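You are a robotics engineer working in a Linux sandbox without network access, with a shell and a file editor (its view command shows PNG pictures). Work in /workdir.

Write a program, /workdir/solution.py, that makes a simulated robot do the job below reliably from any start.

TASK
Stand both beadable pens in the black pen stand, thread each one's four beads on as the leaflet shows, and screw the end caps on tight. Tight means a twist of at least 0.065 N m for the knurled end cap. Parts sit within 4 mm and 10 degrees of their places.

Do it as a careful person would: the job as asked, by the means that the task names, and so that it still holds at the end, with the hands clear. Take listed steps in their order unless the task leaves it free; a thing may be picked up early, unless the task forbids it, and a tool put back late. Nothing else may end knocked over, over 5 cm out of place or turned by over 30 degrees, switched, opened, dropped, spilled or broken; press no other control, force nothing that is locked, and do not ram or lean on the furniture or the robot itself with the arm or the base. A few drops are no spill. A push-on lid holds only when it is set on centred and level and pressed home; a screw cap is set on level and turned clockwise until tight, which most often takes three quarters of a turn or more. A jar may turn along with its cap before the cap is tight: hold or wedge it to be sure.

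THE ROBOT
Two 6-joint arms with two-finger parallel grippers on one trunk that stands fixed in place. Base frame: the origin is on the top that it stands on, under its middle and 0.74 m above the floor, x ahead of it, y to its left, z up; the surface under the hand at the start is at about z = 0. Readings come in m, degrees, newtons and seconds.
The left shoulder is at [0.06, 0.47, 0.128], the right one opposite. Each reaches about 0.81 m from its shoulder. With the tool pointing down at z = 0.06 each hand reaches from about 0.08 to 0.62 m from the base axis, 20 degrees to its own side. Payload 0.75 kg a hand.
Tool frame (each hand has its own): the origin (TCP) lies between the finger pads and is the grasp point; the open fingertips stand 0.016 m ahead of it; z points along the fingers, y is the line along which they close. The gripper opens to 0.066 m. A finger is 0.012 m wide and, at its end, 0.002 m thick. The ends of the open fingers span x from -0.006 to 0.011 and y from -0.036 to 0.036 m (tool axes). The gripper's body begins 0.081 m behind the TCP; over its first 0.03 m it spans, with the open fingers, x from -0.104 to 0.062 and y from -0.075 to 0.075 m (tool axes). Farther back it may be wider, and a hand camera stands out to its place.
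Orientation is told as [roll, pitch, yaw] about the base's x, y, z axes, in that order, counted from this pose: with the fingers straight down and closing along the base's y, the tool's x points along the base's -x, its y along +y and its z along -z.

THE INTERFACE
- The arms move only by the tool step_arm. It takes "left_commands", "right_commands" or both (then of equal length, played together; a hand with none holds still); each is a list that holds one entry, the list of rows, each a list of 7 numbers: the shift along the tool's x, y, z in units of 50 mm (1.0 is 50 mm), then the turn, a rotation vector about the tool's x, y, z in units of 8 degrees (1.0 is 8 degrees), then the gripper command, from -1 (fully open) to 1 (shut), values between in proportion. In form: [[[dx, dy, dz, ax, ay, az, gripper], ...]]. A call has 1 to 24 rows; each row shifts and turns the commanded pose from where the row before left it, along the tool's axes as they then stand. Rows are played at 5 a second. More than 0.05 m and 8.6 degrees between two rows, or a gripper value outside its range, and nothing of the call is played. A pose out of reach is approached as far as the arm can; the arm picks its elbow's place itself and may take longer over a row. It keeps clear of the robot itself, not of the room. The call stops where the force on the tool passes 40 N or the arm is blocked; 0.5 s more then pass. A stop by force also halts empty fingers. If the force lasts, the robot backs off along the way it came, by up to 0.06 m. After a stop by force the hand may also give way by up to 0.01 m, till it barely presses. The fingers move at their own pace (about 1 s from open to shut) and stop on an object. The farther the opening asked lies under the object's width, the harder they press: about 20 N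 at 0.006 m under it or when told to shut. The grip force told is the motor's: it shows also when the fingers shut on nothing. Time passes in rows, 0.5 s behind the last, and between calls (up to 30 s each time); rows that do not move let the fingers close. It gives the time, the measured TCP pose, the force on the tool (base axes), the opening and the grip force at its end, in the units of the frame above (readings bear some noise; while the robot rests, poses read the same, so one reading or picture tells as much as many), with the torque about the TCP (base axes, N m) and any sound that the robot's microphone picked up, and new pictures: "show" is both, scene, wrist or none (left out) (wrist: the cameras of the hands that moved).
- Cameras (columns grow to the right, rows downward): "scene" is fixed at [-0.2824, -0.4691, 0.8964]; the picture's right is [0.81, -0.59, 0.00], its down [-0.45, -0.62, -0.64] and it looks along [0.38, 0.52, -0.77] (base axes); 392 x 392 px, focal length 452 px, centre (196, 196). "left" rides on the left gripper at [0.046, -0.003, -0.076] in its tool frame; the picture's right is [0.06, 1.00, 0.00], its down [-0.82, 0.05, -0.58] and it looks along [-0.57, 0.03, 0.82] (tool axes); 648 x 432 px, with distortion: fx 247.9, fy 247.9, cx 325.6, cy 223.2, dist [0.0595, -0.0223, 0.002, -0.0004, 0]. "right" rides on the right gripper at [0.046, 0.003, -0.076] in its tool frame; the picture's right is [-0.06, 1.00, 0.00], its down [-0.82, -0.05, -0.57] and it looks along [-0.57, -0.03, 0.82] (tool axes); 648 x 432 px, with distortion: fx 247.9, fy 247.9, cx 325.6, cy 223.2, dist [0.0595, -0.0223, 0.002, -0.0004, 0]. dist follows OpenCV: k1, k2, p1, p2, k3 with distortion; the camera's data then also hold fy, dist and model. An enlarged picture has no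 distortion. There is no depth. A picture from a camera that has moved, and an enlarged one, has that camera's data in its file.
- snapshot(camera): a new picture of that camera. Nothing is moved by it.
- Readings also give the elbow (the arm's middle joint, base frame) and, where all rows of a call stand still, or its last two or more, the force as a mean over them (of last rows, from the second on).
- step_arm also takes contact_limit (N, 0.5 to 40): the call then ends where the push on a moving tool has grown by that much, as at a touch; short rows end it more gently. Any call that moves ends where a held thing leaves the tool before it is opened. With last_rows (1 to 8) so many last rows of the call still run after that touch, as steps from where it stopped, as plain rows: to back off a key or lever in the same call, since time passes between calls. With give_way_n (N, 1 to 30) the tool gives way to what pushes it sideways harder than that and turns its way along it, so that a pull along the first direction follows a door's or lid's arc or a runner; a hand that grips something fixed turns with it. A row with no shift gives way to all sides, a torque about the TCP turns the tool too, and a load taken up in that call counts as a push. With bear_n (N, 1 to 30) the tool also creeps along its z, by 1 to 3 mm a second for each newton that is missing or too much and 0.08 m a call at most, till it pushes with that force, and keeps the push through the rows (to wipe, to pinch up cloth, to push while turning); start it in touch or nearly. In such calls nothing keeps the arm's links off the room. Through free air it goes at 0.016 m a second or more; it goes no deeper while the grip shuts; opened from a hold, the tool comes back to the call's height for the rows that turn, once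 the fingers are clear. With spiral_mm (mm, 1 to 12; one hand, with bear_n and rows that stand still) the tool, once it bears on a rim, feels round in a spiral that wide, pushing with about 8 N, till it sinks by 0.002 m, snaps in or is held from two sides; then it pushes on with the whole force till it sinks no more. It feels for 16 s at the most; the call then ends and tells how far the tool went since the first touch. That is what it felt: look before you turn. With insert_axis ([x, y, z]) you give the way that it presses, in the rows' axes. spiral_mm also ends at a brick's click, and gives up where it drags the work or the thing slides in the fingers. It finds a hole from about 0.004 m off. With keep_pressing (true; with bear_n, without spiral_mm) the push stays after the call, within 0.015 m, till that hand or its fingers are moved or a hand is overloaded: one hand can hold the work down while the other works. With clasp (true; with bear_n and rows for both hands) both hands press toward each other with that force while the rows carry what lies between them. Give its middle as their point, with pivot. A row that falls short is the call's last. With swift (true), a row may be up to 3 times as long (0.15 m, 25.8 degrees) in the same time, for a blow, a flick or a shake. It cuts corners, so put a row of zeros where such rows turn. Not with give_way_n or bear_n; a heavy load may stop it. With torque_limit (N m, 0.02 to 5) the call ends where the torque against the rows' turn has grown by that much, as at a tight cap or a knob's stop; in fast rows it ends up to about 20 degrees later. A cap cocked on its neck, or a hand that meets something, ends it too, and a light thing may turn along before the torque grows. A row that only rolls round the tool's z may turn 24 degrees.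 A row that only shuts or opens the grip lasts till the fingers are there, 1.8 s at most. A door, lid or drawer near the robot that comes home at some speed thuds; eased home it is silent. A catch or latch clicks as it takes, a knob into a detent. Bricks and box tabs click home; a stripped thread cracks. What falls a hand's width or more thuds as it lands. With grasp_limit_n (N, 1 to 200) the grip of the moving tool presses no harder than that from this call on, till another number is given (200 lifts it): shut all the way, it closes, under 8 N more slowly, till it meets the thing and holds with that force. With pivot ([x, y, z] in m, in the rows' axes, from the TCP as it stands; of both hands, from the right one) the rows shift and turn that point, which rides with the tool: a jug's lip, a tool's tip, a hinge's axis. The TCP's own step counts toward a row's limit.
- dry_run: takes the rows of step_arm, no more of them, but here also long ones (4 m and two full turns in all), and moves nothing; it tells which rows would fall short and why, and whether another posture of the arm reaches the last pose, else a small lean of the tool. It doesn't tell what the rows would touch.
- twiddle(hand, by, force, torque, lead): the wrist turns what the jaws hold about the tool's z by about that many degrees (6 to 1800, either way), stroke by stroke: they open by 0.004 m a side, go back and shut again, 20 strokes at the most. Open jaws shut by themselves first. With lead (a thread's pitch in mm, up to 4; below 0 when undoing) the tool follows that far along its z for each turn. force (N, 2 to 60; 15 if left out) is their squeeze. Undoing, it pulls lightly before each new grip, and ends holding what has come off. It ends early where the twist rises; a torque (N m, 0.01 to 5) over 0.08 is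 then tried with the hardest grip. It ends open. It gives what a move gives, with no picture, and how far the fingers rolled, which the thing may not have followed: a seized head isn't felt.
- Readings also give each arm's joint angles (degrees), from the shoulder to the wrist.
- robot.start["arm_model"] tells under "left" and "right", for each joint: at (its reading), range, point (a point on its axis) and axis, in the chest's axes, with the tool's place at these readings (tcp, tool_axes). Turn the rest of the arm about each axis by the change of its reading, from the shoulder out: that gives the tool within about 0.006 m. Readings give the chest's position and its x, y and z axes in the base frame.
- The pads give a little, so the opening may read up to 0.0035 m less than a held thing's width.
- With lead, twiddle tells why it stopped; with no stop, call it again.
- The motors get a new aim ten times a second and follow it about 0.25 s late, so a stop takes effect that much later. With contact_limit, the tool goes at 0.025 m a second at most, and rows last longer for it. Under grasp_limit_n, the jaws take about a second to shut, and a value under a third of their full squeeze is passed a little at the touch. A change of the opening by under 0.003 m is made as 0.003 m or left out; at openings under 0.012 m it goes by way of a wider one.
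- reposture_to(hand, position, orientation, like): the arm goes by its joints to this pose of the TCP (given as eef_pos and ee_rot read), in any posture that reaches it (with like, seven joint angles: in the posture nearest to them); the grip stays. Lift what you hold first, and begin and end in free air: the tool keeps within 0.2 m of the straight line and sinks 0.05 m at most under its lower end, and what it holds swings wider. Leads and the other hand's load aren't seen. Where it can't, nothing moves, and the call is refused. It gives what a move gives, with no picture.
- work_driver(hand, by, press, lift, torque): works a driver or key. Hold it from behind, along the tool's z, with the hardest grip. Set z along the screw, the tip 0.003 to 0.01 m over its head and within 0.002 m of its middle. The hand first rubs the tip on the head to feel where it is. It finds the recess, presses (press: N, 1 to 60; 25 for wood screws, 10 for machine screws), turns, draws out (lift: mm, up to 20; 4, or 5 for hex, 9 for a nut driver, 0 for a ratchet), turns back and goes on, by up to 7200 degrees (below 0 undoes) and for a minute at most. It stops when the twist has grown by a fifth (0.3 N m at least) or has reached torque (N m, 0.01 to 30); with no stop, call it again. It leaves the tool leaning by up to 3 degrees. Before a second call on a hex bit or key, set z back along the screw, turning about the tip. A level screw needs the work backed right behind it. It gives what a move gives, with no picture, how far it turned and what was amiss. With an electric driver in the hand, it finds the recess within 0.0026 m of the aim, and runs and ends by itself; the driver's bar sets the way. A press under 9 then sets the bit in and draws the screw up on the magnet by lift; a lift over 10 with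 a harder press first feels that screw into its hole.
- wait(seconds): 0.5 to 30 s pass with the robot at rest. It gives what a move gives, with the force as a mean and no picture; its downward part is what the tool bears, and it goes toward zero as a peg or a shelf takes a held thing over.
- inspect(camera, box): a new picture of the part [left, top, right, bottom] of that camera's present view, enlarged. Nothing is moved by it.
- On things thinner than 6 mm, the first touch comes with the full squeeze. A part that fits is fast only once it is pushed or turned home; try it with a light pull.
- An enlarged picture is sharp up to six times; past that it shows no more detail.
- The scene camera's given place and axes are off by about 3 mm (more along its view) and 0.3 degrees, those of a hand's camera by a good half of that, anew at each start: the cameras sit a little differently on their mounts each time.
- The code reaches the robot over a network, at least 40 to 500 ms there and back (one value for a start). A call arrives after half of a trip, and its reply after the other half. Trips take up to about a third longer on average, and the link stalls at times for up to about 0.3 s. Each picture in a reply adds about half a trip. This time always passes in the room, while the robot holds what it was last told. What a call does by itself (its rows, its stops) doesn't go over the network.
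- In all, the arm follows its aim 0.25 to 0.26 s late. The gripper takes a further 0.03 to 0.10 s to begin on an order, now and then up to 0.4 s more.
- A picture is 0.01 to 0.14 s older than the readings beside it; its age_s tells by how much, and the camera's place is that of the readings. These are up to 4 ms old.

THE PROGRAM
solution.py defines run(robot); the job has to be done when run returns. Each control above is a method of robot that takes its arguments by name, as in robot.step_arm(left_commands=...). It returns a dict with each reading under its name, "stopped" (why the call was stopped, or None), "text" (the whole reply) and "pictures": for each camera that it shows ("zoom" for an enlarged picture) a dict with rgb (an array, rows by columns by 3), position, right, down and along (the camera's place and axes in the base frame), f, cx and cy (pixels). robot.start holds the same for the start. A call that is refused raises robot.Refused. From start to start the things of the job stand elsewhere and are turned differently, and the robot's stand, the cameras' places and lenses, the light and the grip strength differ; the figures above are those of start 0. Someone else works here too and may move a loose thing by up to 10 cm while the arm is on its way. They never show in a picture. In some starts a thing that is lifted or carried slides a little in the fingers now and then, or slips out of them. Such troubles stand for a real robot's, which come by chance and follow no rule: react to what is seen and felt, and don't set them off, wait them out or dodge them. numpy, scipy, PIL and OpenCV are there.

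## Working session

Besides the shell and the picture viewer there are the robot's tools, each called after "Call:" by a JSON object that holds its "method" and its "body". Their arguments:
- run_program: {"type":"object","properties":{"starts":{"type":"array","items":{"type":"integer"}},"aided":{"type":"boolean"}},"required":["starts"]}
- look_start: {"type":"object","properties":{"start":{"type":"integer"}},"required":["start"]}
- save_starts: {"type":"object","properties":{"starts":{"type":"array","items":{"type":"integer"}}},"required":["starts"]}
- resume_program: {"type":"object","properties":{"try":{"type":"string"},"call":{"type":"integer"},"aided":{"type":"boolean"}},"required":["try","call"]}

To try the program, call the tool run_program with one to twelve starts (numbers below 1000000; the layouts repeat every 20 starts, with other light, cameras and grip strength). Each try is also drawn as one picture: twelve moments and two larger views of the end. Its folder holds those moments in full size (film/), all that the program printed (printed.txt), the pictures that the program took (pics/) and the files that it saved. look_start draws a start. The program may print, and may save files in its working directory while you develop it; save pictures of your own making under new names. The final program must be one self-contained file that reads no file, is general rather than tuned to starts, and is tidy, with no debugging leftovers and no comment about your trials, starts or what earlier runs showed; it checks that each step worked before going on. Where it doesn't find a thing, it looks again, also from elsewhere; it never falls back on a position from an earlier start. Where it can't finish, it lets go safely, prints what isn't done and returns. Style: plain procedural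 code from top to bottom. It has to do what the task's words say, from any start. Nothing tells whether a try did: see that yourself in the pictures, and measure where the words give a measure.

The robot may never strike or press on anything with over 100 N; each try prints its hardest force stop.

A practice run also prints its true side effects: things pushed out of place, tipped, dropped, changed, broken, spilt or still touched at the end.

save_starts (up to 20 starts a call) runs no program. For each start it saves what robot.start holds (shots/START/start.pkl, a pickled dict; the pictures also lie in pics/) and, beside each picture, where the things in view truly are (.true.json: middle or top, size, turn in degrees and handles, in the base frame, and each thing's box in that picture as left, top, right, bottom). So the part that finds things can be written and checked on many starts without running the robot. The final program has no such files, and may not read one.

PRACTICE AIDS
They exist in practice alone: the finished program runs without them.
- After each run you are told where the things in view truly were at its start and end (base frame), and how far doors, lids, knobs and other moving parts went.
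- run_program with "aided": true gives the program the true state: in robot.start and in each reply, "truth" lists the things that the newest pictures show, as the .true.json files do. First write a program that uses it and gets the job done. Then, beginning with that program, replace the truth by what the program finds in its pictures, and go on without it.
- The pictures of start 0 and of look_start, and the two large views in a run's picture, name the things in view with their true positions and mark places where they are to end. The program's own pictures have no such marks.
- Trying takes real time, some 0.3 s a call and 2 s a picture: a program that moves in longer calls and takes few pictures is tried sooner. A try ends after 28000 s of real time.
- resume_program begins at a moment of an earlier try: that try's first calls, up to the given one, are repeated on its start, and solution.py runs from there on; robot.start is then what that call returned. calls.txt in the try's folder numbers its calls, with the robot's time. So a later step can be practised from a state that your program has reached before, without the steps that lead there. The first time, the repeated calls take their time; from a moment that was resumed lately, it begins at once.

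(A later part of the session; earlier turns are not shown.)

```bash
cd /workdir/dev; cat src/30_plan.py src/40_calibrate.py
```

```text
# Keeping clear. The arm is a set of balls, and all else a set of rounded boxes.

HAND_BODY = np.array([[x, y, -100, 29] for x in (-8, 6) for y in range(-57, 58, 19)] +
                     [[50, 0, -83, 22], [-42, 0, -120, 29], [-80, 0, -127, 40], [0, 0, -145, 48], [0, 0, -195, 50]]) * MM
PEN_BALLS = np.array([[0, 0, z, 9.5 if z == 0 else 6] for z in range(-36, 97, 6)]) * MM
PINS = [(-60, -52), (-60, 0), (-60, 52), (-10, -26), (-10, 26)]
LEAFLET_LEAN = rad(20)
TABLE = level_pose(0, 0, 0, 0)


def hand_balls(opening):
    back = np.array([1, 3, 6, 10, 16, 24, 34, 46, 61, 78]) * MM
    r = np.minimum(1.5 * MM + 0.22 * back, 20 * MM) / 2
    across = (-2 * MM - 0.28 * back + r, 3 * MM - 0.02 * back, 8 * MM + 0.26 * back - r)
    fingers = [np.c_[x, side * (opening / 2 + 0.05 * back + r), 16 * MM - back, r + 0.04 * back] for x in across for side in (-1, 1)]
    return np.vstack([*fingers, HAND_BODY])


def moved_balls(pose, balls):
    return np.c_[spread(pose, balls[:, :3]), balls[:, 3]]


def laden_balls(arm):
    balls, load = hand_balls(arm["width"]), arm["load"]
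    if not load:
        return balls
    return np.vstack([balls, moved_balls(load["in_hand"], PEN_BALLS if load["form"] == "pen" else np.array([[0, 0, 0, 9 * MM]]))])


def box_on(pose, middle, size, rounding=0.0):
    return spread(pose, np.multiply(middle, MM)), pose[1], np.multiply(size, MM / 2), rounding * MM


def workplace(world):
    return np.mean([board[0] for board in world["boards"].values()], 0)


def floors(world):
    """The boxes that loose things can lie on."""
    boxes = [box_on(TABLE, [0, 0, -500], [4000, 4000, 1000])]
    boxes += [box_on(board, [0, 0, 0], [180, 160, 12]) for board in world["boards"].values()]
    boxes += [box_on(board, [58, 0, 25], [33, 33, 50]) for board in world["boards"].values()]
    return boxes + ([box_on(world["stand"], [0, 0, 24], [56, 140, 48])] if world["stand"] else [])


def fixtures(world):
    """The scene camera's mast, the arms' feet and the leaflet, or the room that the leaflet may take."""
    boxes = [box_on(TABLE, [0, 0, 10], [0, 0, 40], 58), box_on((X * 0.02, turn(Y * rad(-18))), [0, 0, 300], [0, 0, 600], 34)]
    boxes += [box_on(TABLE, arm["base"][0] * [1000, 1000, 0], [100, 100, 0], 55) for arm in world["arms"]]
    if not world["leaflet"]:
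        return boxes + [box_on(TABLE, [480, 0, 140], [500, 800, 280])]
    face = compose(world["leaflet"], (np.zeros(3), turn(Y * LEAFLET_LEAN)))
    return boxes + [box_on(face, [0, 0, 142], [0, 430, 284], 6), box_on(world["leaflet"], [150, 0, 135], [100, 430, 270])]


def boxes_of(thing):
    if thing["pose"] is None:
        return []
    if thing["form"] == "pen":
        return [box_on(thing["pose"], [0, 0, 50], [0, 0, 92], 9.5), box_on(thing["pose"], [0, 0, -17], [0, 0, 34], 6)]
    return [box_on(thing["pose"], [0, 0, 0], [0, 0, 0], 9)]


def obstacles(world, without=None):
    """All that the arms must not touch, the walls included, but for one thing."""
    boxes = floors(world) + fixtures(world)
    boxes += [box_on(TABLE, [0, side * 1080, 0], [4000, 1000, 4000]) for side in (-1, 1)]
    boxes += [box_on(board, [940, 0, 0], [1000, 4000, 4000]) for board in world["boards"].values()]
    boxes += [box_on(board, [x, y, 6], [0, 0, 5], 1.8) for board in world["boards"].values() for x, y in PINS]
    boxes += [box for thing in world["pens"] + world["parts"] if thing is not without for box in boxes_of(thing)]
    return stacked(boxes)


def stacked(boxes):
    return [np.array(values) for values in zip(*boxes)]


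def gaps(balls, boxes):
    """How far each ball is from each box."""
    middles, turns, halves, roundings = boxes
    beyond = np.abs((balls[:, :3] - middles[:, None]) @ turns) - halves[:, None]
    return (norm(np.maximum(beyond, 0)) + np.minimum(beyond.max(-1), 0) - roundings[:, None] - balls[:, 3]).T


def floor_under(world, points):
    height = np.zeros(np.shape(points)[:-1])
    for middle, R, half, _ in floors(world):
        height = np.maximum(height, (middle[2] + half[2]) * (np.abs((points - middle) @ R) < half)[..., :2].all(-1))
    return height


def clearance(arm, q, balls, boxes):
    """The least gap between the arm at these joint angles and the boxes, or between its hand and its upper arm."""
    pose, (_, shoulder, elbow, wrist, _, _), _ = links(arm, q)
    hand = moved_balls(pose, balls)
    limbs = np.c_[np.vstack([np.linspace(wrist, elbow, 6)[1:], [0.75 * elbow + 0.25 * shoulder]]), np.full(6, 0.045)]
    upper_arm = np.vstack([np.linspace(shoulder, elbow, 5), [shoulder - Z * 0.07]])
    return min(gaps(np.vstack([hand, limbs]), boxes).min(), (norm(hand[:, :3] - upper_arm[:, None]) - hand[:, 3]).min() - 0.09)


def strain(arm, q):
    """0 for an easy posture, growing toward the joints' limits, infinite at them."""
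    low, high = arm["limits"].T.copy()
    low[2:5], high[3] = rad([22, -80, 22]), rad(80)
    low[0], high[0] = np.sort(rad([-55, 130]) * -arm["side"])
    room = deg(np.minimum(q - low, high - q))
    return np.inf if room.min() < 4 else float(np.square(np.maximum(1 - room / 25, 0)).sum())


def trouble(arm, poses, balls, boxes):
    """How awkward it is to go through poses that end near things; infinite where it can't be done. Brushing something
    is the last resort."""
    joints = [joints_for(arm, pose) for pose in poses]
    worst = max(strain(arm, q) for q in joints)
    if worst == np.inf or np.ptp(joints, axis=0).max() > 2:
        return np.inf
    room = np.array([clearance(arm, q, balls, boxes) for q in joints]) / MM
    brushing = 0 if room.min() > 0.7 else 8 - 3 * room.min() if room.min() > -2.5 else np.inf
    return worst + 2 * max(1 - room[:-1].min() / 7, 0) ** 2 + brushing


def holding(point, target, R):
    """The tool's pose that has a point of the tool at the target."""
    return target - R @ point, R


# Getting about

def raised(arm, q, height, least_reach=0.2):
    """The posture with the tool lifted to a height, drawn in or put out as far as the reach asks."""
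    p, R = pose_at(arm, q)
    if p[2] >= height:
        return q
    behind = arm["base"][0] + R[:, 2] * arm["lengths"][2]
    wrist = np.r_[p[:2], height] - behind
    flat = norm(wrist[:2])
    wrist[:2] *= np.clip(flat, least_reach, np.sqrt(max(0.585 ** 2 - wrist[2] ** 2, 0.04))) / flat
    lifted = joints_for(arm, (behind + wrist, R))
    lifted[5] = q[5] + (lifted[5] - q[5] + np.pi) % (2 * np.pi) - np.pi
    return np.clip(lifted, arm["limits"][:, 0] + rad(4), arm["limits"][:, 1] - rad(4))


def ways_between(arm, start, end):
    """Ways from one posture to another: ever higher ones, and at last with the arm drawn in."""
    for height in (0, 0.05, 0.08, 0.12, 0.17, 0.22, 0.27, 0.33):
        for reach in (0.2, 0.28):
            yield [start, raised(arm, start, height, reach), raised(arm, end, height, reach), end]
    for height in (0.12, 0.2, 0.28):
        ends = raised(arm, start, height), raised(arm, end, height)
        yield [start, ends[0], *(np.r_[q[0], rad([-15, 85, 0, 110]), q[5]] for q in ends), ends[1], end]


def travel(robot, world, arm, goal):
    """Takes the tool to a pose by the lowest way that keeps clear; gives why it was stopped, or None."""
    start, end = arm["q"], joints_for(arm, goal)
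    boxes, balls = obstacles(world), laden_balls(arm)
    ends = [(q, clearance(arm, q, balls, boxes)) for q in (start, end)]
    best = -np.inf, None
    for stations in ways_between(arm, start, end):
        spare = np.inf
        for q in (q for a, b in zip(stations, stations[1:]) for q in steps_between(arm, a, b, 0.012)):
            wanted = min(0.02, *(gap + 0.06 * np.abs(q - at).max() for at, gap in ends))
            spare = min(spare, clearance(arm, q, balls, boxes) - wanted)
            if spare < best[0]:
                break
        best = max(best, (spare, stations), key=lambda way: way[0])
        if spare > -3 * MM:
            break
    if best[0] < -14 * MM:
        return "no clear way"
    for before, q in zip(best[1], best[1][1:]):
        if np.abs(q - before).max() > 1e-6:
            stopped = drive(robot, arm, [q], 0.025 if arm["load"] else 0.04)
            if stopped:
                return stopped
    return None


def park(robot, world, arm):
    if not arm["parked"]:
        arm["parked"] = not travel(robot, world, arm, (arm["base"][0] + [0.2, 0, 0.18], DOWN))


def employ(robot, world, arm):
    """Gets the other arm out of this one's way."""
    for other in world["arms"]:
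        if other is not arm:
            park(robot, world, other)
    arm["parked"] = False
    return arm


def nearer_arm(world, point):
    return min(world["arms"], key=lambda arm: norm(arm["base"][0] - point))


def go_and_face(robot, world, arm, point, distance, dislike):
    """Takes the hand's camera to where it sees a point just over the fingertips, from about that distance.
    dislike rates each direction from the point to the camera, with its joint angles. Tells whether it got there."""
    if not arm["load"] and arm["grip"] > -1:
        set_opening(robot, arm, FULL_OPENING)
    boxes, balls, options = obstacles(world), laden_balls(arm), []
    for farther in (1, 1.2):
        sighted = arm["camera"][0] + unit(Z - X * (0.22 if arm["load"] else 0.36)) * distance * farther
        for pitch in range(-30, 46, 15):
            for yaw in range(-180, 180, 20):
                pose = holding(sighted, point, tool_turn(yaw, pitch))
                q, way = joints_for(arm, pose), unit(spread(pose, arm["camera"][0]) - point)
                options.append((dislike(way, q) + strain(arm, q) + farther + 0.15 * norm(q - arm["q"]), pose, q, way))
    tries = 0
    for cost, pose, q, way in sorted(options, key=lambda option: option[0]):
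        sightline = np.c_[point + np.outer(np.arange(0.03, 0.15, 0.01), way), np.full(12, 7 * MM)]
        if cost < np.inf and tries < 3 and clearance(arm, q, balls, boxes) > 0.015 and gaps(sightline, boxes).min() > 0:
            tries += 1
            if not travel(robot, world, arm, pose):
                return True
    return False


# Calibration. The fingertips tell how each camera sits on its hand, and the boards' mats how far each arm's
# readings are off.

MAT_SIZE = 0.176, 0.156
# How far off these may be: the six joints' readings, the base's place and turn, the camera's turn about the TCP.
ARM_DOUBT = np.r_[rad([0.8, 0.5, 0.8, 2.5, 2.5, 3]), np.array([7, 3, 3]) * MM, rad([0.5, 0.5, 0.001, 0.25, 0.25, 0.001])]


def sight_fingers(arm, views):
    """Sets the camera's place on the hand so that the fingertips show where they are; tells whether they did."""
    hand = np.zeros(3), np.eye(3)
    shape = [solid([tip]) for tip in both_sides(FINGERTIP, arm["width"])]
    views = [{**view, "camera": arm["drawn"]["camera"], "hidden": 0 * view["hidden"]} for view in views]
    pose, share, _ = fit(views, shape, hand, [3 * MM] * 3 + [0.002] * 3, 6 * MM)
    if share > 0.45:
        arm["camera"] = arm["mount"] = compose(inverse(pose), arm["drawn"]["camera"])
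    return share > 0.45


def sight_mat(world, view, name, centre, extent):
    """Finds a board's mat in a view and keeps the sighting for the calibration."""
    guess, score = find_rectangle([view], MAT_SIZE, 6 * MM, centre, extent, rad(np.arange(-30, 31, 3)))
    if score < 0.25:
        return
    pose, share, information = fit([view], MAT, guess, [0.03] * 3 + [0.1] * 3, 12 * MM)
    if share > 0.7 and in_sight(view, project(view, spread(pose, MAT[0]["corners"]))).sum() >= 6:
        errors = np.linalg.inv(information) + np.diag(np.r_[[0.6 * MM] * 3, [0.003] * 3] ** 2)
        world["sightings"].append({"view": view, "board": name, "pose": compose(inverse(view["camera"]), pose),
                                   "weight": np.linalg.cholesky(np.linalg.inv(errors)).T})
        world["boards"].setdefault(name, guess)
        mat = project(view, spread(pose, table_grid([0, 0], (0.14, 0.12), 5 * MM, 6 * MM)))
        view["arm"]["greys"].append(np.median(sample(view["rgb"], mat)[in_sight(view, mat)], 0))
        solve_calibration(world)


def solve_calibration(world):
    """Sets the arms' errors and the boards' places so that all sightings agree."""
    arms, boards, doubt = world["arms"], world["boards"], np.tile(ARM_DOUBT, 2)
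    for _ in range(4):
        errors = np.concatenate([arm["errors"] for arm in arms])
        rows, misses = [np.eye(30, 30 + 3 * len(boards)) / doubt[:, None]], [errors / doubt]
        for sighting in world["sightings"]:
            arm, name = sighting["view"]["arm"], sighting["board"]
            tool, pivots, axes = links(arm, sighting["view"]["q"])
            seen = compose(compose(tool, arm["camera"]), sighting["pose"])
            axes = np.vstack([axes, np.eye(3), tool[1].T])
            sweeps = np.cross(axes, seen[0] - np.vstack([pivots, [pivots[0]] * 3, [tool[0]] * 3]))
            row, first = np.zeros((6, rows[0].shape[1])), 15 * (arm is arms[1])
            row[:, first:first + 15] = np.insert(np.c_[sweeps, axes], 6, np.eye(3, 6), 0).T
            row[[0, 1, 5], 30 + 3 * list(boards).index(name) + np.arange(3)] = -1
            miss = sighting["weight"] @ change_between(boards[name], seen)
            trust = (1 + miss @ miss / 16) ** -0.25
            rows.append(trust * sighting["weight"] @ row)
            misses.append(trust * miss)
        step = -np.linalg.lstsq(np.vstack(rows), np.concatenate(misses), rcond=1e-12)[0]
        for arm, values in zip(arms, (errors + step[:30]).reshape(2, 15)):
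            arm.update(errors=values, offset=values[:6], base=changed(arm["drawn"]["base"], values[6:12]),
                       camera=compose((np.zeros(3), turn(values[12:])), arm["mount"]))
        for name, (x, y, yaw) in zip(list(boards), step[30:].reshape(-1, 3)):
            boards[name] = changed(boards[name], np.array([x, y, 0, 0, 0, yaw]))


def find_leaflet(world, views):
    guess, score = find_rectangle(views, (0.06, 0.42), 0, workplace(world) + X * 0.25, (0.36, 0.3), rad(np.arange(-30, 31, 2)), True)
    if score > 0.12:
        world["leaflet"] = fit(views, LEAFLET, shifted(guess, guess[1] @ X * -0.03), [0.01, 0.02, MM, 0.003, 0.003, 0.05], 12 * MM)[0]


def view_board(robot, world, arm, name, distance):
    """Sights a board from a posture unlike those that this arm has sighted from."""
    taken = [sighting["view"]["q"] for sighting in world["sightings"] if sighting["view"]["arm"] is arm] + [arm["q"]]
    board = world["boards"][name]
    if go_and_face(robot, world, arm, board[0], distance, lambda way, q: -norm((taken - q) * [2, 1.5, 1.5, 1.5, 1.5, 0.5]).min()):
        view = look(robot, arm, board[0], 0.16)
        sight_mat(world, view, name, board[0], (0.12, 0.12))
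        return [view]
    return []


def calibrate(robot, world):
    """Finds the boards and the leaflet and sets both arms right; gives the views taken, or None if it failed."""
    views = []
    for arm in world["arms"]:
        employ(robot, world, arm)
        for x, y in ((0.2, 0.19), (0.12, 0.12), (0.28, 0.26), (0.12, 0.26), (0.28, 0.12)):
            centre = np.array([x, y * arm["side"], 0])
            if go_and_face(robot, world, arm, centre, 0.44, lambda way, q: -4 * way[2]):
                fingers = sight_fingers(arm, [look(robot, arm, spread(tool_pose(arm), Z * 0.012), 0.028)])
                views.append(look(robot, arm))
                if fingers:
                    sight_mat(world, views[-1], arm["name"], centre, (0.36, 0.34))
            if arm["name"] in world["boards"]:
                break
        else:
            return None
    find_leaflet(world, views)
    for arm, other in (world["arms"][::-1], world["arms"]):
        employ(robot, world, arm)
        for name, distance in [(arm["name"], 0.4)] * 2 + [(other["name"], 0.4)] * 2 + [(arm["name"], 0.3)] * 3:
            views += view_board(robot, world, arm, name, distance)
    views = [placed(view) for view in views]
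    find_leaflet(world, views)
    counts = [sum(sighting["view"]["arm"] is arm for sighting in world["sightings"]) for arm in world["arms"]]
    return views if world["leaflet"] and min(counts) >= 4 else None
```

```bash
cd /workdir/dev; cat src/50_find.py
```

```text
# Finding things. Colours are given as their shares of red, green and blue.

COLOURS = [("red", 0.65, 0.17), ("green", 0.24, 0.5), ("blue", 0.18, 0.27), ("purple", 0.36, 0.2), ("yellow", 0.51, 0.38),
           ("white", 0.34, 0.34), ("white", 0.42, 0.34), ("pink", 0.46, 0.245), ("teal", 0.17, 0.43)]
METALS = {("spacer", "yellow"): "gold", ("spacer", "white"): "silver", ("cap", "yellow"): "cap", ("cap", "white"): "cap"}
FORMS = {"red": "round", "green": "round", "blue": "round", "purple": "round", "yellow": "faceted", "white": "faceted",
         "gold": "spacer", "silver": "spacer", "cap": "cap"}
LEAST_MATCH = {"round": 52, "faceted": 75, "spacer": 52, "cap": 56}
HALF_HEIGHT = {"round": 8 * MM, "faceted": 7 * MM, "spacer": 4 * MM, "cap": 7 * MM}
BARREL, BARREL_TOP, ROD_TIP, PEN_POINT = 18 * MM, 33 * MM, 96 * MM, -40 * MM


def colour_shares(arm, rgb):
    balanced = (rgb + 1.0) / np.median(arm["greys"], 0)
    return balanced / balanced.sum(-1, keepdims=True)


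def colour_index(arm, rgb):
    return norm(colour_shares(arm, rgb)[..., None, :] - np.array([[r, g, 1 - r - g] for _, r, g in COLOURS])).argmin(-1)


def colour_within(view, corners):
    """The name of the most vivid colour that shows on a convex solid; glare and holes are paler."""
    patch = patch_of(view, corners.mean(0))
    inside = np.zeros(patch["seen"].shape, np.uint8)
    blot(patch, inside, corners, 0)
    rgb = patch["rgb"][(inside > 0) & patch["seen"]]
    if len(rgb) < 20:
        return None
    paleness = colour_shares(view["arm"], rgb + 9).min(1)
    return COLOURS[colour_index(view["arm"], rgb[paleness <= np.percentile(paleness, 15)].mean(0))][0]


def on_near_end(view, pose, form, radii):
    """The pixels of circles on the end of a part that faces the camera."""
    height = np.sign((view["camera"][0] - pose[0]) @ pose[1][:, 2]) * HALF_HEIGHT[form] / MM
    return project(view, spread(pose, np.array([ring(radius, height, 16) for radius in radii])))


def name_of(view, form, pose):
    """The name of the part of this form that shows at a pose; None if no such part has that colour."""
    colour = colour_within(view, spread(pose, 0.9 * SHAPES[form][0]["corners"]))
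    name = METALS.get((form, colour), colour)
    return name if FORMS.get(name) == form else None


def stack_height(pen):
    return BARREL_TOP + sum(2 * HALF_HEIGHT[part["form"]] for part in pen["stack"])


def shape_of(thing):
    if thing["form"] != "pen":
        return SHAPES[thing["form"]]
    shape, height = SHAPES["pen"][:2], BARREL_TOP
    for part in thing["stack"]:
        body = lathe([(0.96 * r, h) for r, h in FACETED], (5.2,)) if part["form"] == "faceted" else SHAPES[part["form"]][0]
        shape = shape + [lifted(body, height + HALF_HEIGHT[part["form"]])]
        height += 2 * HALF_HEIGHT[part["form"]]
    if height < ROD_TIP:
        shape = shape + [lathe([(2, height / MM), (2, 95), (1, 96)])]
    return shape + ([] if thing["sunk"] else PEN_FOOT)


def lowest(thing, R):
    """How far the thing, so turned, reaches below its origin."""
    return -min((part["corners"] @ R[2]).min() for part in shape_of(thing))


def settled(world, view, part, pose):
    """The pose moved along the line of sight to where the part rests on what is under it."""
    eye = view["camera"][0]
    point = pose[0]
    for _ in range(2):
        height = floor_under(world, point) + lowest(part, pose[1])
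        point = eye + (pose[0] - eye) * (height - eye[2]) / (pose[0][2] - eye[2])
    return point, pose[1]


def roundness(image, seen):
    """How much a picture of the table, in cells of 1 mm, looks like the outline of a part round each cell."""
    ways, steps = edge_ways(image, 16) * seen, np.arange(-10, 11)
    offsets, support = steps + 1j * steps[:, None], []
    for quarter in range(4):
        radial = np.exp(2j * np.angle(offsets))
        arcs = radial * (np.abs(np.abs(offsets) - 7.5) < 2.5) * np.maximum((radial * 1j ** quarter).real, 0) ** 2
        arcs /= np.abs(arcs).sum()
        support.append(cv2.filter2D(ways.real, -1, arcs.real) + cv2.filter2D(ways.imag, -1, arcs.imag))
    return cv2.GaussianBlur(np.sort(support, 0)[:2].mean(0) * seen, (0, 0), 1)


def past_boxes(view, boxes):
    """The view with these boxes marked as hiding."""
    hidden = view["hidden"].copy()
    for middle, R, half, rounding in boxes:
        corners = spread((middle, R), np.vstack([rectangle(2000, 2000, z) for z in (-1000, 1000)]) * half)
        if ((corners - view["camera"][0]) @ view["camera"][1][:, 2]).max() > 0.05:
            blot(view, hidden, corners, 0.8 * rounding)
    return {**view, "hidden": hidden}


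def spots_in(world, view, centre):
    """The places round a centre, on the table or on top of the stand and the blocks, where a part may lie."""
    image, spots = cv2.GaussianBlur(view["rgb"].astype(np.float32), (0, 0), 0.7), []
    view = past_boxes(view, fixtures(world) + [box for pen in world["pens"] for box in boxes_of(pen)])
    for level, covered in ((0.011, past_boxes(view, floors(world)[3:])), (0.056, view)):
        grid = table_grid(centre, (0.44, 0.44), MM, level)
        pixels = project(view, grid)
        scores = roundness(sample(image, pixels), in_sight(covered, pixels))
        peaks = (scores == cv2.dilate(scores, np.ones((15, 15)))) & (scores > 0.12)
        spots += [(score, spot) for score, spot in zip(scores[peaks], grid[peaks]) if abs(floor_under(world, spot) - level) < 0.02]
    return [spot for _, spot in sorted(spots, key=lambda spot: -spot[0])]


def forms_left(world):
    """The forms of the parts that are not on a pen yet."""
    placed = [part["name"] for pen in world["pens"] for part in pen["stack"] if part["name"] != "cap"]
    return sorted({form for name, form in FORMS.items() if name not in placed})


def weigh(view, point, forms):
    """For each form that has its colour at a point: how well it matches with each axis, and the poses of those.
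    Parts mostly lie on an end, and never nearly so; caps lie on an end or on their side."""
    patch, weighed = patch_of(view, point), {}
    for form in forms if patch["seen"].mean() > 0.6 else []:
        scores, poses = match_shape(patch, form, AXES)
        usual = (AXES[:, 2] > 0.999) | (AXES[:, 2] < 0.01) & (form == "cap")
        scores += np.where(usual, 8, -25 * ((AXES[:, 2] > np.cos(rad(20))) | (form == "cap"))) - LEAST_MATCH[form]
        if name_of(view, form, poses[scores.argmax()]):
            weighed[form] = scores, poses
    return weighed


def survey(robot, world, centre, lean):
    """Looks at the table round a centre, from the side that lean points to, and notes the parts that are new.
    Gives the view of the whole, or None."""
    arm = employ(robot, world, nearer_arm(world, centre))
    if not go_and_face(robot, world, arm, centre, 0.32, lambda way, q: 4 * norm(way - unit(Z + lean))):
        return None
    whole = look(robot, arm, centre, 0.16)
    for spot in spots_in(world, whole, centre)[:12]:
        if all(norm(part["pose"][0] - spot) > 13 * MM for part in world["parts"]):
            view = look(robot, arm, spot, 0.02)
            weighed = weigh(view, spot, forms_left(world))
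            found = [(scores.max(), form, poses[scores.argmax()]) for form, (scores, poses) in weighed.items()]
            score, form, pose = max(found, key=lambda option: option[0], default=(-99, None, None))
            note("spot", spot, form and name_of(view, form, pose), score)
            if score > -8:
                part = {"name": name_of(view, form, pose), "form": form, "sure": False, "failures": [], "places": []}
                world["parts"].append({**part, "pose": settled(world, view, part, pose)})
    return whole


def examine(robot, world, part):
    """Looks at a part from near by, from as many sides as it takes to be sure of its name and its axis."""
    arm = employ(robot, world, nearer_arm(world, part["pose"][0]))
    totals, ways, misses = {}, [], 0

    def dislike(way, q):
        return 4 * (1 - abs(way @ part["pose"][1][:, 2])) + sum(3 * max(1 - norm(way - other) / 0.6, 0) for other in ways)

    while len(ways) < 5 and misses < 2 and go_and_face(robot, world, arm, part["pose"][0], 0.16, dislike):
        view = look(robot, arm, part["pose"][0], 0.02)
        ways.append(unit(view["camera"][0] - part["pose"][0]))
        weighed = weigh(view, part["pose"][0], [part["form"]] if part["places"] else forms_left(world))
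        note("examine", part["name"], part["pose"], {n: s.max() for n, (s, p) in weighed.items()})
        if all(scores.max() < 0 for scores, _ in weighed.values()):
            misses += 1
            continue
        totals = {form: totals.get(form, 0) + scores for form, (scores, _) in weighed.items()}
        form = max(totals, key=lambda form: totals[form].max())
        best = totals[form].argmax()
        point, R = fit([view], SHAPES[form], weighed[form][1][best], [2 * MM] * 3 + [0.03] * 3, 0.8 * MM)[0]
        name = name_of(view, form, (point, R))
        if not name:
            continue
        part.update(name=name, form=form, pose=(point, R if best else turn_between(R[:, 2], Z) @ R))
        facing = ways[-1] @ R[:, 2]
        rivals = [totals[other] for other in totals if other != form] + [totals[form][np.abs(AXES @ AXES[best]) < np.cos(rad(30))]]
        plain = form in ("round", "faceted") or (len(ways) > 1 and abs(facing) > 0.45)
        if plain and totals[form][best] - max(rival.max() for rival in rivals) > 10:
            middle, round_it = np.median(sample(view["rgb"], on_near_end(view, (point, R), form, (1.2, 4.6))), (1, 2))
            if form == "cap" and (middle < 0.55 * round_it) == (facing > 0):
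                part["pose"] = point, part["pose"][1] @ DOWN
            part["sure"] = True
            note("examined", part["name"], part["pose"], middle / round_it)
            return
    forget(world, part)


def forget(world, part):
    world["parts"] = [other for other in world["parts"] if other is not part]


def search_points(world, near):
    """Places to survey, and from which side: first round a point, then all over the table, then from other sides."""
    grid = [np.array([x, y, 0]) for x in (0.05, 0.2, 0.35) for y in np.arange(-0.45, 0.46, 0.18)]
    grid += [np.array([0.5, y, 0]) for y in (-0.45, -0.3, 0.3, 0.45)]
    points = [near * [1, 1, 0]] + sorted(grid, key=lambda point: norm(point - near))
    leans = [-0.35 * X, 0.35 * Y, -0.35 * Y, 0.3 * X]
    return ([(point, leans[k % 3]) for k, point in enumerate(points[:7])] + [(point, leans[k % 3 + 1]) for k, point in enumerate(points)] +
            [(point, leans[(k + 1) % 3]) for k, point in enumerate(points[7:])])


def locate(robot, world, name, near):
    """The loose part of that name that is nearest to a point, after as much looking as it takes; or None."""
    for place in [None, *search_points(world, near)]:
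        if place:
            survey(robot, world, *place)
        alike = [part for part in world["parts"] if (part["form"] == "round") == (FORMS[name] == "round")]
        alike = [part for part in alike if part["name"] == name or part["form"] != "round"]
        for part in sorted(alike, key=lambda part: (part["name"] != name, norm(part["pose"][0] - near))):
            if not part["sure"]:
                examine(robot, world, part)
            if part["sure"] and part["name"] == name:
                return part
    return None


def sight_part(view, part, pose, held=False):
    """The part's exact pose near an expected one; None if it isn't there. In the fingers less of it shows and it may
    have turned, but it stays between them. A cap's mirroring side tells little about its axis."""
    axis, is_cap = pose[1][:, 2], part["form"] == "cap"
    axes = AXES[AXES[:, 2] > np.cos(rad(25 if held else 1))] @ turn_between(Z, axis).T
    scores, poses = match_shape(patch_of(view, pose[0]), part["form"], axes, view["tool"][1][:, 1] * held)
    guess = poses[(scores - (0.8 if is_cap else 0.1) * angle_between(axes, axis)).argmax()]
    found, share, _ = fit([view], shape_of(part), guess, [2 * MM] * 3 + [rad(3.5 if held and not is_cap else 1)] * 3, 0.8 * MM)
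    note("sight", part["name"], pose, found, scores.max(), share, name_of(view, part["form"], found))
    there = scores.max() > (0.35 if held else 0.7) * LEAST_MATCH[part["form"]]
    return found if there and name_of(view, part["form"], found) == part["name"] else None


def pen_points(pose, low=0.0, high=ROD_TIP):
    return spread(pose, np.outer([low, high], Z))


def sight_pen(views, pen, pose, lean):
    """The pen's exact pose near an expected one that may lean wrong by so many degrees, with the share of its edges
    that was found."""
    leans = [turn(rad([a, b, 0])) for a in range(-12, 13, 3) for b in range(-12, 13, 3) if np.hypot(a, b) <= lean]
    guesses = [holding(Z * BARREL, spread(pose, Z * BARREL), pose[1] @ R) for R in leans]
    found = seek(views, shape_of(pen), guesses, (7, 7, 2) if pen["sunk"] else (5, 5, 5), [1.5 * MM] * 3 + [rad(1.5 + lean / 6)] * 3)
    note("pen", pen["name"], len(views), shape_of(pen), *found, pose)
    return found


def sight_stand(world, views, guess):
    """Sets the stand's pose if it shows near a guess; tells whether it does."""
    guesses = [compose(guess, level_pose(0, 0, 0, rad(yaw))) for yaw in np.arange(-4.5, 5, 1.5)]
    pose, share = seek(views, STAND, guesses, (7, 7, 0), [2 * MM, 2 * MM, MM, 0.003, 0.003, 0.02])
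    note("stand", 0, share, pose)
    if share > 0.45:
        world["stand"] = level_pose(*pose[0][:2], 0, turn_of(pose[1])[2])
        for pen in world["pens"]:
            if pen["seated"]:
                pen["pose"] = seat_of(world, pen)
    return share > 0.45


def find_stand(world, views, centre, extent):
    guess, score = find_rectangle(views, (0.056, 0.14), 0.048, centre, extent, rad(np.arange(-60, 61, 3)))
    return score > 0.4 and sight_stand(world, views, guess)


def seat_of(world, pen):
    return compose(world["stand"], (np.array([0, pen["hole"], 0.048]), np.eye(3)))


def refind_stand(robot, world, arm):
    """Looks for the stand anew, from three sides."""
    centre, views = world["stand"][0] if world["stand"] else workplace(world), []
    for lean in (-0.3 * X, 0.3 * Y, -0.3 * Y):
        if go_and_face(robot, world, arm, centre + Z * 0.15, 0.22, lambda way, q: 4 * norm(way - unit(Z + lean))):
            views.append(past_load(look(robot, arm)))
    return bool(views) and find_stand(world, views, centre, (0.3, 0.3))


def holes(world):
    """The poses of a pen that stands in one of the holes."""
    blocks = [compose(board, level_pose(0.058, 0, 0.05, 0)) for board in world["boards"].values()]
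    return blocks + [seat_of(world, pen) for pen in world["pens"]]


def pen_views(robot, world, arm, middle, radius, count):
    """Slanting views of all that is within a radius of a point, each from another side."""
    views = []

    def dislike(way, q):
        return 4 * way[2] + sum(3 * max(1 - norm(way - unit(view["camera"][0] - middle)) / 0.9, 0) for view in views)

    while len(views) < count and go_and_face(robot, world, arm, middle, 0.12 + radius, dislike):
        views.append(past_load(look(robot, arm, middle, radius)))
    return views


def colour_mask(view, name):
    """1 where the view shows patches of that colour."""
    index = colour_index(view["arm"], cv2.GaussianBlur(view["rgb"].astype(np.float32), (0, 0), 1))
    mask = np.array([colour == name for colour, _, _ in COLOURS])[index] & (view["hidden"] == 0)
    return cv2.morphologyEx(mask.astype(np.uint8), cv2.MORPH_OPEN, np.ones((3, 3)))


def pen_guesses(world, views, pen, point):
    """The poses that a pen near a point may have, going by where the views show its colour: in a hole, or either way
    along that streak. Each comes with whether it is in a hole."""
    cells = (np.mgrid[-22:23, -22:23, :35].reshape(3, -1).T * 3 * MM + point * [1, 1, 0]).reshape(45, -1, 3)
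    masks = [cv2.dilate(colour_mask(view, pen["name"]), np.ones((5, 5))) for view in views]
    votes = sum(sample(mask, project(view, cells)) for view, mask in zip(views, masks))
    counts = [np.sum(votes >= least) for least in (3, 2)]
    if not views or counts[1] < 40:
        return []
    cells = cells[votes >= (3 if counts[0] >= 40 else 2)]
    cells = cells[norm(cells - np.median(cells, 0)) < 0.05]
    middle = cells.mean(0)
    axis = np.linalg.svd(cells - middle, full_matrices=False)[2][0]
    guesses = [(hole, True) for hole in holes(world) if norm(spread(hole, Z * BARREL) - middle) < 0.02]
    for way in [axis, -axis] + [Z] * bool(middle[2] > 0.05):
        top = np.percentile((cells - middle) @ way, 99)
        guesses.append(((middle + way * (top - BARREL_TOP), turn_between(Z, way)), False))
    return guesses


def examine_pen(robot, world, arm, pen, point):
    """Looks for the pen round a point, from three sides, and sets its pose; tells whether it is there."""
    hole = min(holes(world), key=lambda hole: norm((hole[0] - point)[:2]))
    pen["pose"] = hole if norm((hole[0] - point)[:2]) < 0.035 else level_pose(*point[:2], floor_under(world, point), 0)
    views = pen_views(robot, world, employ(robot, world, arm), spread(pen["pose"], Z * 0.035), 0.1, 3)
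    pen.update(pose=None, seated=False, sure=False)
    for guess, sunk in pen_guesses(world, views, pen, point):
        pen["sunk"] = sunk
        pose, share = sight_pen(views, pen, guess, 0 if sunk else 12)
        if share > 0.55 and not sunk:
            pose, share = max((fit(views, shape_of(pen), compose(pose, level_pose(0, 0, 0, roll)), [MM] * 3 + [0.05] * 3, 1.2 * MM)[:2]
                               for roll in rad(np.arange(0, 90, 10))), key=lambda option: option[1])
        note("found pen", pen["name"], guess, pose, share, sunk)
        if share > 0.55:
            pen.update(pose=pose, sure=True, seated=sunk and norm(pose[0] - seat_of(world, pen)[0]) < 0.01)
            body = stacked(boxes_of(pen))
            world["parts"] = [part for part in world["parts"] if gaps(np.r_[part["pose"][0], 0][None], body).min() > 0]
            break
    return pen["sure"]


def pen_spots(world, view, pen):
    """The places on the table where a view shows patches that have the pen's colour and about its size."""
    mask = colour_mask(past_boxes(view, fixtures(world)), pen["name"])
    _, _, sizes, middles = cv2.connectedComponentsWithStats(cv2.morphologyEx(mask, cv2.MORPH_CLOSE, np.ones((11, 11))))
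    eye, R = view["camera"]
    rays = np.c_[(middles[1:] - view["centre"]) / view["f"], np.ones(len(middles) - 1)] @ R.T
    spots = eye + rays * (0.02 - eye[2]) / np.minimum(rays[:, 2:], -0.1)
    areas = sizes[1:, 4] * (norm(spots - eye) / view["f"] / MM) ** 2
    return [spots[k] for k in np.argsort(-areas) if 90 < areas[k] < 1600][:2]


def locate_pen(robot, world, pen, near):
    """The pen, after as much looking as it takes; or None."""
    if pen["sure"] or (pen["pose"] is not None and examine_pen(robot, world, nearer_arm(world, near), pen, pen["pose"][0])):
        return pen
    for place in search_points(world, near):
        view = survey(robot, world, *place)
        for spot in pen_spots(world, view, pen) if view else []:
            if examine_pen(robot, world, nearer_arm(world, spot), pen, spot):
                return pen
    return None
```

```bash
cd /workdir/dev; cat src/60_handle.py src/70_mount.py
```

```text
# Taking things and setting them down. The fingers always close level and, where they can, across the thing's axis.
# A held thing's lean is the tool's pitch at which its axis would stand upright.

HOLDS = {"round": (3, 0, 10), "faceted": (3, 0, 11), "spacer": (3, 0, 14), "cap": (3, 0, 11), "pen": (3, 0, 8)}
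SQUEEZE = 15
PITCHES = np.arange(-50, 41, 10)
YAWS = np.arange(0, 360, 15)


def middle_of(thing, pose):
    return spread(pose, Z * BARREL * (thing["form"] == "pen"))


def right_way_up(thing, in_hand):
    """Beads go on either way up, so their axis is taken to point toward the wrist."""
    flip = thing["form"] not in ("cap", "pen") and in_hand[1][:, 2] @ [-0.2, 0, 1] > 0
    return in_hand[0], in_hand[1] @ DOWN if flip else in_hand[1]


def lean_and_skew(in_hand):
    axis = in_hand[1][:, 2]
    return deg(np.arctan2(axis[0], -axis[2])), deg(np.arcsin(min(abs(axis[1]), 1)))


def tilt_cost(thing, tilt):
    """How much work is left with a thing that is set down at this tilt."""
    if thing["form"] == "pen":
        return abs(tilt - 90) / 5
    return min(tilt if thing["form"] == "cap" else min(tilt, 180 - tilt), 60 + abs(tilt - 90)) / 20


def approach(thing, pose):
    """The poses by which the tool comes to a thing; to a standing pen it comes from above its rod."""
    back = shifted(pose, pose[1][:, 2] * -0.035)
    stands = thing["form"] == "pen" and thing["pose"] is not None and thing["pose"][1][2, 2] > 0.9
    return [shifted(back, Z * 0.065)] * bool(stands) + [back, shifted(pose, pose[1][:, 2] * -0.012), pose]


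def setbacks(thing, arm, R):
    """How often this arm, turned about like this, has failed with the thing."""
    return sum(name == arm["name"] and norm(turn_of(R @ other.T)) < rad(22) for name, other in thing["failures"])


def fitting_in(arm, thing, pose, boxes):
    """How awkward it is to open and shut the fingers round a thing, with the pose and the opening that it takes."""
    best = np.inf, pose, None
    for extra, opening in ((0, 0.032), (0.6, 0.025)):
        balls = np.unique(np.vstack([hand_balls(opening), hand_balls(0.021)]), axis=0)
        for higher in (0, 1.5, 3.5):
            at = shifted(pose, Z * higher * MM)
            if extra + higher / 4 < best[0]:
                awkward = trouble(arm, [shifted(at, Z * 0.04), *approach(thing, at)], balls, boxes)
                best = min(best, (extra + higher / 4 + awkward, at, opening), key=lambda option: option[0])
    return best


def choose_grasp(world, thing, pen):
    """The easiest way to take a thing and get on with it: the arm, the tool's pose and the opening; or None."""
    form, axis, options = thing["form"], thing["pose"][1][:, 2], []
    for arm in world["arms"]:
        for yaw in YAWS + deg(np.arctan2(axis[1], axis[0])):
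            for pitch in PITCHES:
                pose = holding(np.multiply(HOLDS[form], MM), middle_of(thing, thing["pose"]), tool_turn(yaw, pitch))
                in_hand = right_way_up(thing, compose(inverse(pose), thing["pose"]))
                lean, skew = lean_and_skew(in_hand)
                if form == "pen" and (skew > 18 or 12 < lean < 38 or abs(lean) > 120):
                    continue
                left = np.cos(rad(skew)) * np.cos(rad(lean - np.clip(lean, -45, 40)))
                detour = 4 + (0 if form == "pen" else tilt_cost(thing, deg(np.arccos(left))))
                cost = strain(arm, joints_for(arm, pose)) + (pitch / 45) ** 2 + min(skew, 30) / 20 + 0.2 * arm["parked"]
                cost += setbacks(thing, arm, pose[1]) + 4 * (18 < skew < 72 and form != "round")
                options.append((cost + (0 if can_mount(thing, in_hand) else detour), cost, detour, arm, pose, in_hand))
    best, boxes, onward = (np.inf, None), obstacles(world, thing), {}
    for least, cost, detour, arm, pose, in_hand in sorted(options, key=lambda option: option[0]):
        if least >= best[0]:
            break
        key = arm["name"], *np.round(in_hand[1][:, 0 if form == "pen" else 2:].ravel() * 20)
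        if key not in onward:
            onward[key] = choose_mounting(world, arm, thing, in_hand, pen)[0]
        cost += min(onward[key], detour)
        if cost < best[0]:
            awkward, pose, opening = fitting_in(arm, thing, pose, boxes)
            best = min(best, (cost + awkward, (arm, pose, opening)), key=lambda option: option[0])
    note("grasp", thing["name"], best[0], best[1] and (best[1][0]["name"], *best[1][1:]))
    return best[1]


def sight_thing(robot, arm, thing, pose):
    """The exact pose of a pen or part near an expected one, from where the hand is; None if it isn't there."""
    held = thing is arm["load"]
    if thing["form"] != "pen":
        return sight_part(look(robot, arm, pose[0], 0.02), thing, pose, held)
    view = look(robot, arm, pen_points(pose, PEN_POINT, 0.05 if held else ROD_TIP), 0.016)
    found, share = sight_pen([view], thing, pose, 12 if held else 0)
    return found if share > 0.5 else None


def holds(arm):
    return arm["load"] is not None and 3 * MM < arm["width"] < 22 * MM


def sight_load(robot, arm):
    """Sets how the load lies in the fingers; tells whether it was seen there. One picture tells little about depth."""
    load, tool = arm["load"], tool_pose(arm)
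    found = sight_thing(robot, arm, load, compose(tool, load["in_hand"])) if holds(arm) else None
    if found:
        point, R = compose(inverse(tool), found)
        ray = unit(middle_of(load, (point, R)) - arm["camera"][0])
        load["in_hand"] = right_way_up(load, (point - 0.5 * ray * ((point - load["in_hand"][0]) @ ray), R))
        note("load", load["name"], load["in_hand"], arm["width"])
    return found is not None


def pick(robot, world, thing, arm, pose, opening):
    """Takes a thing with the tool at a pose, and lifts it; tells whether it did."""
    employ(robot, world, arm)
    set_opening(robot, arm, opening)
    found = not travel(robot, world, arm, approach(thing, pose)[0]) and sight_thing(robot, arm, thing, thing["pose"])
    if not found:
        return False
    shift = middle_of(thing, found) - middle_of(thing, thing["pose"])
    shift[2] = np.clip(shift[2], -0.5 * MM, 3 * MM)
    *_, near, pose = approach(thing, shifted(pose, shift))
    thing["pose"], hold = found, np.multiply(HOLDS[thing["form"]], MM)
    stopped = move_through(robot, arm, approach(thing, pose)[1:-1])
    if not stopped:
        trim(robot, arm, hold, spread(near, hold), 2 * MM, 3 * MM)
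        error = trim(robot, arm, hold, spread(pose, hold), 1.2 * MM, 1.2 * MM)
        stopped = norm(error) > 3.5 * MM
    if not stopped:
        set_opening(robot, arm, 0.0, grasp_limit_n=SQUEEZE)
    note("closed", thing["name"], stopped, arm["width"], compose(inverse(tool_pose(arm)), found))
    if stopped or not 4 * MM < arm["width"] < 21 * MM:
        withdraw(robot, arm, thing, opening)
        return False
    point, R = compose(inverse(tool_pose(arm)), found)
    if lean_and_skew((point, R))[1] < 30 and thing["form"] != "round":
        R = turn_between(R[:, 2], unit(R[:, 2] * [1, 0, 1])) @ R
    point = point - Y * middle_of(thing, (point, R))[1]
    thing.update(in_hand=right_way_up(thing, (point, R)), pose=None, sunk=False)
    arm["load"] = thing
    slide(robot, arm, shifted(tool_pose(arm), Z * (0.06 if thing["form"] == "pen" else 0.04)))
    sight_load(robot, arm)
    return True


def move_through(robot, arm, poses):
    for pose in poses:
        stopped = slide(robot, arm, pose)
        if stopped:
            return stopped
    return None


def withdraw(robot, arm, thing, opening):
    """Opens the fingers and draws them back the way they came."""
    arm["load"] = None
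    set_opening(robot, arm, opening)
    move_through(robot, arm, approach(thing, tool_pose(arm))[-3::-1])


def free_spots(world, arm, pen):
    """Level, free places by the boards that this arm and the one by the pen both reach, with how poor each is, best first."""
    spots = table_grid(workplace(world), (0.32, 0.68), 0.02, 0).reshape(-1, 3)
    spots[:, 2] = floor_under(world, spots)
    size = 70 if arm["load"]["form"] == "pen" else 18
    level = np.all([floor_under(world, spots + step) == spots[:, 2] for step in ring(size, 0, 12)], 0) & (spots[:, 2] < 0.02)
    room = gaps(np.c_[spots + Z * 0.01, 0 * spots[:, 0]], obstacles(world))[:, 1 + len(world["boards"]):].min(1) - size * MM
    costs = np.where(level & (room > 0.005), 1.5 * np.maximum(1 - room / 0.04, 0) + 0.4 * (spots[:, 2] == 0), np.inf)
    for hand in (arm, nearer_arm(world, seat_of(world, pen)[0])):
        costs += (np.maximum(np.abs(norm((spots - hand["base"][0])[:, :2]) - 0.36) - 0.08, 0) / 0.08) ** 2
    costs += 2 * norm(spots - tool_pose(arm)[0])
    chosen = []
    for k in np.argsort(costs):
        if len(chosen) < 8 and costs[k] < np.inf and all(norm(spots[k] - spot) > 0.05 for _, spot in chosen):
            chosen.append((costs[k], spots[k]))
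    return chosen


def set_down(robot, world, arm, pen):
    """Puts the load on a free spot, turned so that it is easier to take next time; tells whether it did."""
    thing, options = arm["load"], []
    in_hand, shoulder = thing["in_hand"], nearer_arm(world, seat_of(world, pen)[0])["base"][0]
    pitches = [*PITCHES, np.clip(lean_and_skew(in_hand)[0], -50, 40)]
    for poor, spot in free_spots(world, arm, pen):
        outward = unit((spot - shoulder) * [1, 1, 0])
        poor += sum(norm(spot - other) < 0.06 for other in thing["places"])
        for R in (tool_turn(yaw, pitch) for yaw in YAWS for pitch in pitches):
            turned = R @ in_hand[1]
            cost = poor + tilt_cost(thing, angle_between(turned[:, 2], Z)) + 2 * abs(turned[:, 2] @ outward) + 0.5 * (1 + R[2, 2])
            target = (spot + Z * (lowest(thing, turned) + 0.8 * MM)) - (middle_of(thing, (0, turned)) * [1, 1, 0])
            options.append((cost, holding(in_hand[0], target, R)))
    best, boxes = (np.inf, None), obstacles(world)
    for cost, pose in sorted(options, key=lambda option: option[0]):
        if cost < best[0] and cost + strain(arm, joints_for(arm, pose)) < best[0]:
            awkward, *way = fitting_in(arm, thing, pose, boxes)
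            best = min(best, (cost + awkward, way), key=lambda option: option[0])
    note("set down", thing["name"], best)
    if not best[1]:
        return False
    pose, opening = best[1]
    if travel(robot, world, arm, shifted(pose, Z * 0.03)) or not holds(arm):
        return False
    slide(robot, arm, shifted(pose, Z * 0.01))
    trim(robot, arm, in_hand[0], spread(pose, in_hand[0]), 3 * MM, 1.2 * MM)
    thing["pose"] = compose(tool_pose(arm), in_hand)
    thing["places"].append(thing["pose"][0])
    withdraw(robot, arm, thing, opening)
    return True


# Putting the pens into the stand, and the beads and caps onto the pens

ROD_VIEWS = np.array([[-30, -30, 33], [-30, 30, 33], [0, 0, 33]]) * MM


def can_mount(thing, in_hand):
    lean, skew = lean_and_skew(in_hand)
    return abs(lean) < 55 if thing["form"] == "pen" else -16 < lean < 51 and skew < 12


def over_rod(pen, point, R, offset):
    """The tool's pose that has a point of it at an offset from the rod's tip, counted in the tool's level axes."""
    return holding(point, spread(pen["pose"], Z * ROD_TIP) + offset @ [unit(np.cross(Z, R[:, 1])), R[:, 1], Z], R)


def release_height(part, pen):
    """How high on the pen the part's middle is when the fingers leave it."""
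    if part["form"] == "cap":
        return ROD_TIP + MM
    return max(stack_height(pen) + HALF_HEIGHT[part["form"]] + 3 * MM, ROD_TIP - 0.014)


def choose_mounting(world, arm, thing, in_hand, pen):
    """How awkward it is to put a thing, so held, in its place, and the tool's rotation for that."""
    if not can_mount(thing, in_hand):
        return np.inf, None
    lean = lean_and_skew(in_hand)[0]
    R = tool_turn(0, lean)
    R = turn_between(R @ in_hand[1][:, 2], Z) @ R
    boxes, balls, options = obstacles(world, pen), hand_balls(0.03), []
    if thing is pen:
        seat = seat_of(world, pen)
        for quarter in range(4):
            pose = compose((seat[0], seat[1] @ turn(Z * quarter * np.pi / 2)), inverse(in_hand))
            options.append([shifted(pose, Z * height) for height in (0.1, 0.05, 0)])
    else:
        for yaw in YAWS:
            offsets = [*ROD_VIEWS, Z * (release_height(thing, pen) - ROD_TIP)]
            options.append([over_rod(pen, in_hand[0], turn(Z * rad(yaw)) @ R, offset) for offset in offsets])
    best = np.inf, None
    for poses in options:
        q = joints_for(arm, poses[-1])
        cost = (lean / 45) ** 2 + 0.2 * (q[5] ** 2 + q[3] ** 2) + 5 * norm((poses[-1][0] - arm["base"][0])[:2]) ** 2 - 0.6
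        cost = max(cost, 0) + 0.5 * setbacks(thing, arm, poses[0][1])
        if cost + strain(arm, q) < best[0]:
            best = min(best, (cost + trouble(arm, poses, balls, boxes), poses[0][1]), key=lambda option: option[0])
    return best


def lower(robot, arm, point, R, targets):
    """Takes a point of the tool exactly over the first target, and then down through the others, for as long as
    nothing holds it up. Tells whether it got to the last."""
    if slide(robot, arm, holding(point, targets[0] + Z * 4 * MM, R)):
        return False
    for number, target in enumerate(targets):
        error = trim(robot, arm, point, target, 2.5 * MM if number else 0.7 * MM, 1.6 * MM)
        note("lower", error, None, arm["width"], arm["reply"][arm["name"] + "_force"])
        if norm(error) > 3.2 * MM or not holds(arm):
            return False
    return True


def rise(robot, arm, height):
    """Lifts the tool straight up to a height."""
    pose = tool_pose(arm)
    return slide(robot, arm, shifted(pose, Z * max(height - pose[0][2], 0)))


def insert_pen(robot, world, arm, pen, R):
    """Stands the held pen in its hole; tells whether it sits there."""
    point = spread(pen["in_hand"], Z * PEN_POINT)
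    if travel(robot, world, arm, holding(point, seat_of(world, pen)[0] + Z * 0.025, R)) or not sight_load(robot, arm):
        return False
    view = past_load(look(robot, arm, spread(world["stand"], STAND[0]["corners"]), 0.01))
    if not sight_stand(world, [view], world["stand"]):
        refind_stand(robot, world, arm)
        return False
    seat, point = seat_of(world, pen), spread(pen["in_hand"], Z * PEN_POINT)
    R = min((seat[1] @ turn(Z * k * np.pi / 2) @ pen["in_hand"][1].T for k in range(4)), key=lambda other: norm(turn_of(other @ R.T)))
    if lower(robot, arm, point, R, [seat[0] + Z * depth * MM for depth in (4, -7, -13, -19)]):
        slide(robot, arm, holding(point, seat[0] - Z * 0.033, R), 0.008)
    held = compose(tool_pose(arm), pen["in_hand"])
    if not holds(arm) or held[0][2] > seat[0][2] + 0.032:
        rise(robot, arm, tool_pose(arm)[0][2] + 0.02)
        return False
    pen["pose"] = held
    set_opening(robot, arm, 0.017)
    take_readings(arm, robot.wait(seconds=0.5))
    withdraw(robot, arm, pen, 0.032)
    return examine_pen(robot, world, arm, pen, seat[0]) and pen["seated"]


def on_pen(robot, world, arm, part, pen):
    """Whether the part shows on top of the pen's stack, from where the hand is or else from the side."""
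    pose = spread(pen["pose"], Z * (stack_height(pen) + HALF_HEIGHT[part["form"]])), pen["pose"][1]
    if sight_part(look(robot, arm, pose[0], 0.02), part, pose):
        return True
    return any(sight_part(view, part, pose) for view in pen_views(robot, world, arm, pose[0], 0.05, 3))


def thread_part(robot, world, arm, pen, R):
    """Takes the held bead or cap down over the pen's rod and lets it go; tells whether it did."""
    part, views = arm["load"], []
    for offset in ROD_VIEWS:
        goal = over_rod(pen, part["in_hand"][0], R, offset)
        if (slide(robot, arm, goal) if views else travel(robot, world, arm, goal)) or not holds(arm):
            return False
        views.append(past_load(look(robot, arm, pen_points(pen["pose"], stack_height(pen) - 0.015), 0.016)))
    pose, share = sight_pen(views, pen, pen["pose"], 0)
    if share < 0.33:
        refind_stand(robot, world, arm)
        return False
    pen["pose"] = pose
    if not sight_load(robot, arm) or angle_between(R @ part["in_hand"][1][:, 2], Z) > 7:
        return False
    half, last = HALF_HEIGHT[part["form"]], release_height(part, pen)
    mouth = spread(part["in_hand"], -Z * half)
    heights = [ROD_TIP + depth * MM for depth in (3.5, -3.5, -11) if ROD_TIP + depth * MM > last - half + 2 * MM] + [last - half]
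    threaded = lower(robot, arm, mouth, R, [spread(pose, Z * height) for height in heights])
    if threaded:
        set_opening(robot, arm, 0.03)
    rise(robot, arm, spread(pose, Z * ROD_TIP)[2] + 0.037)
    return threaded
```

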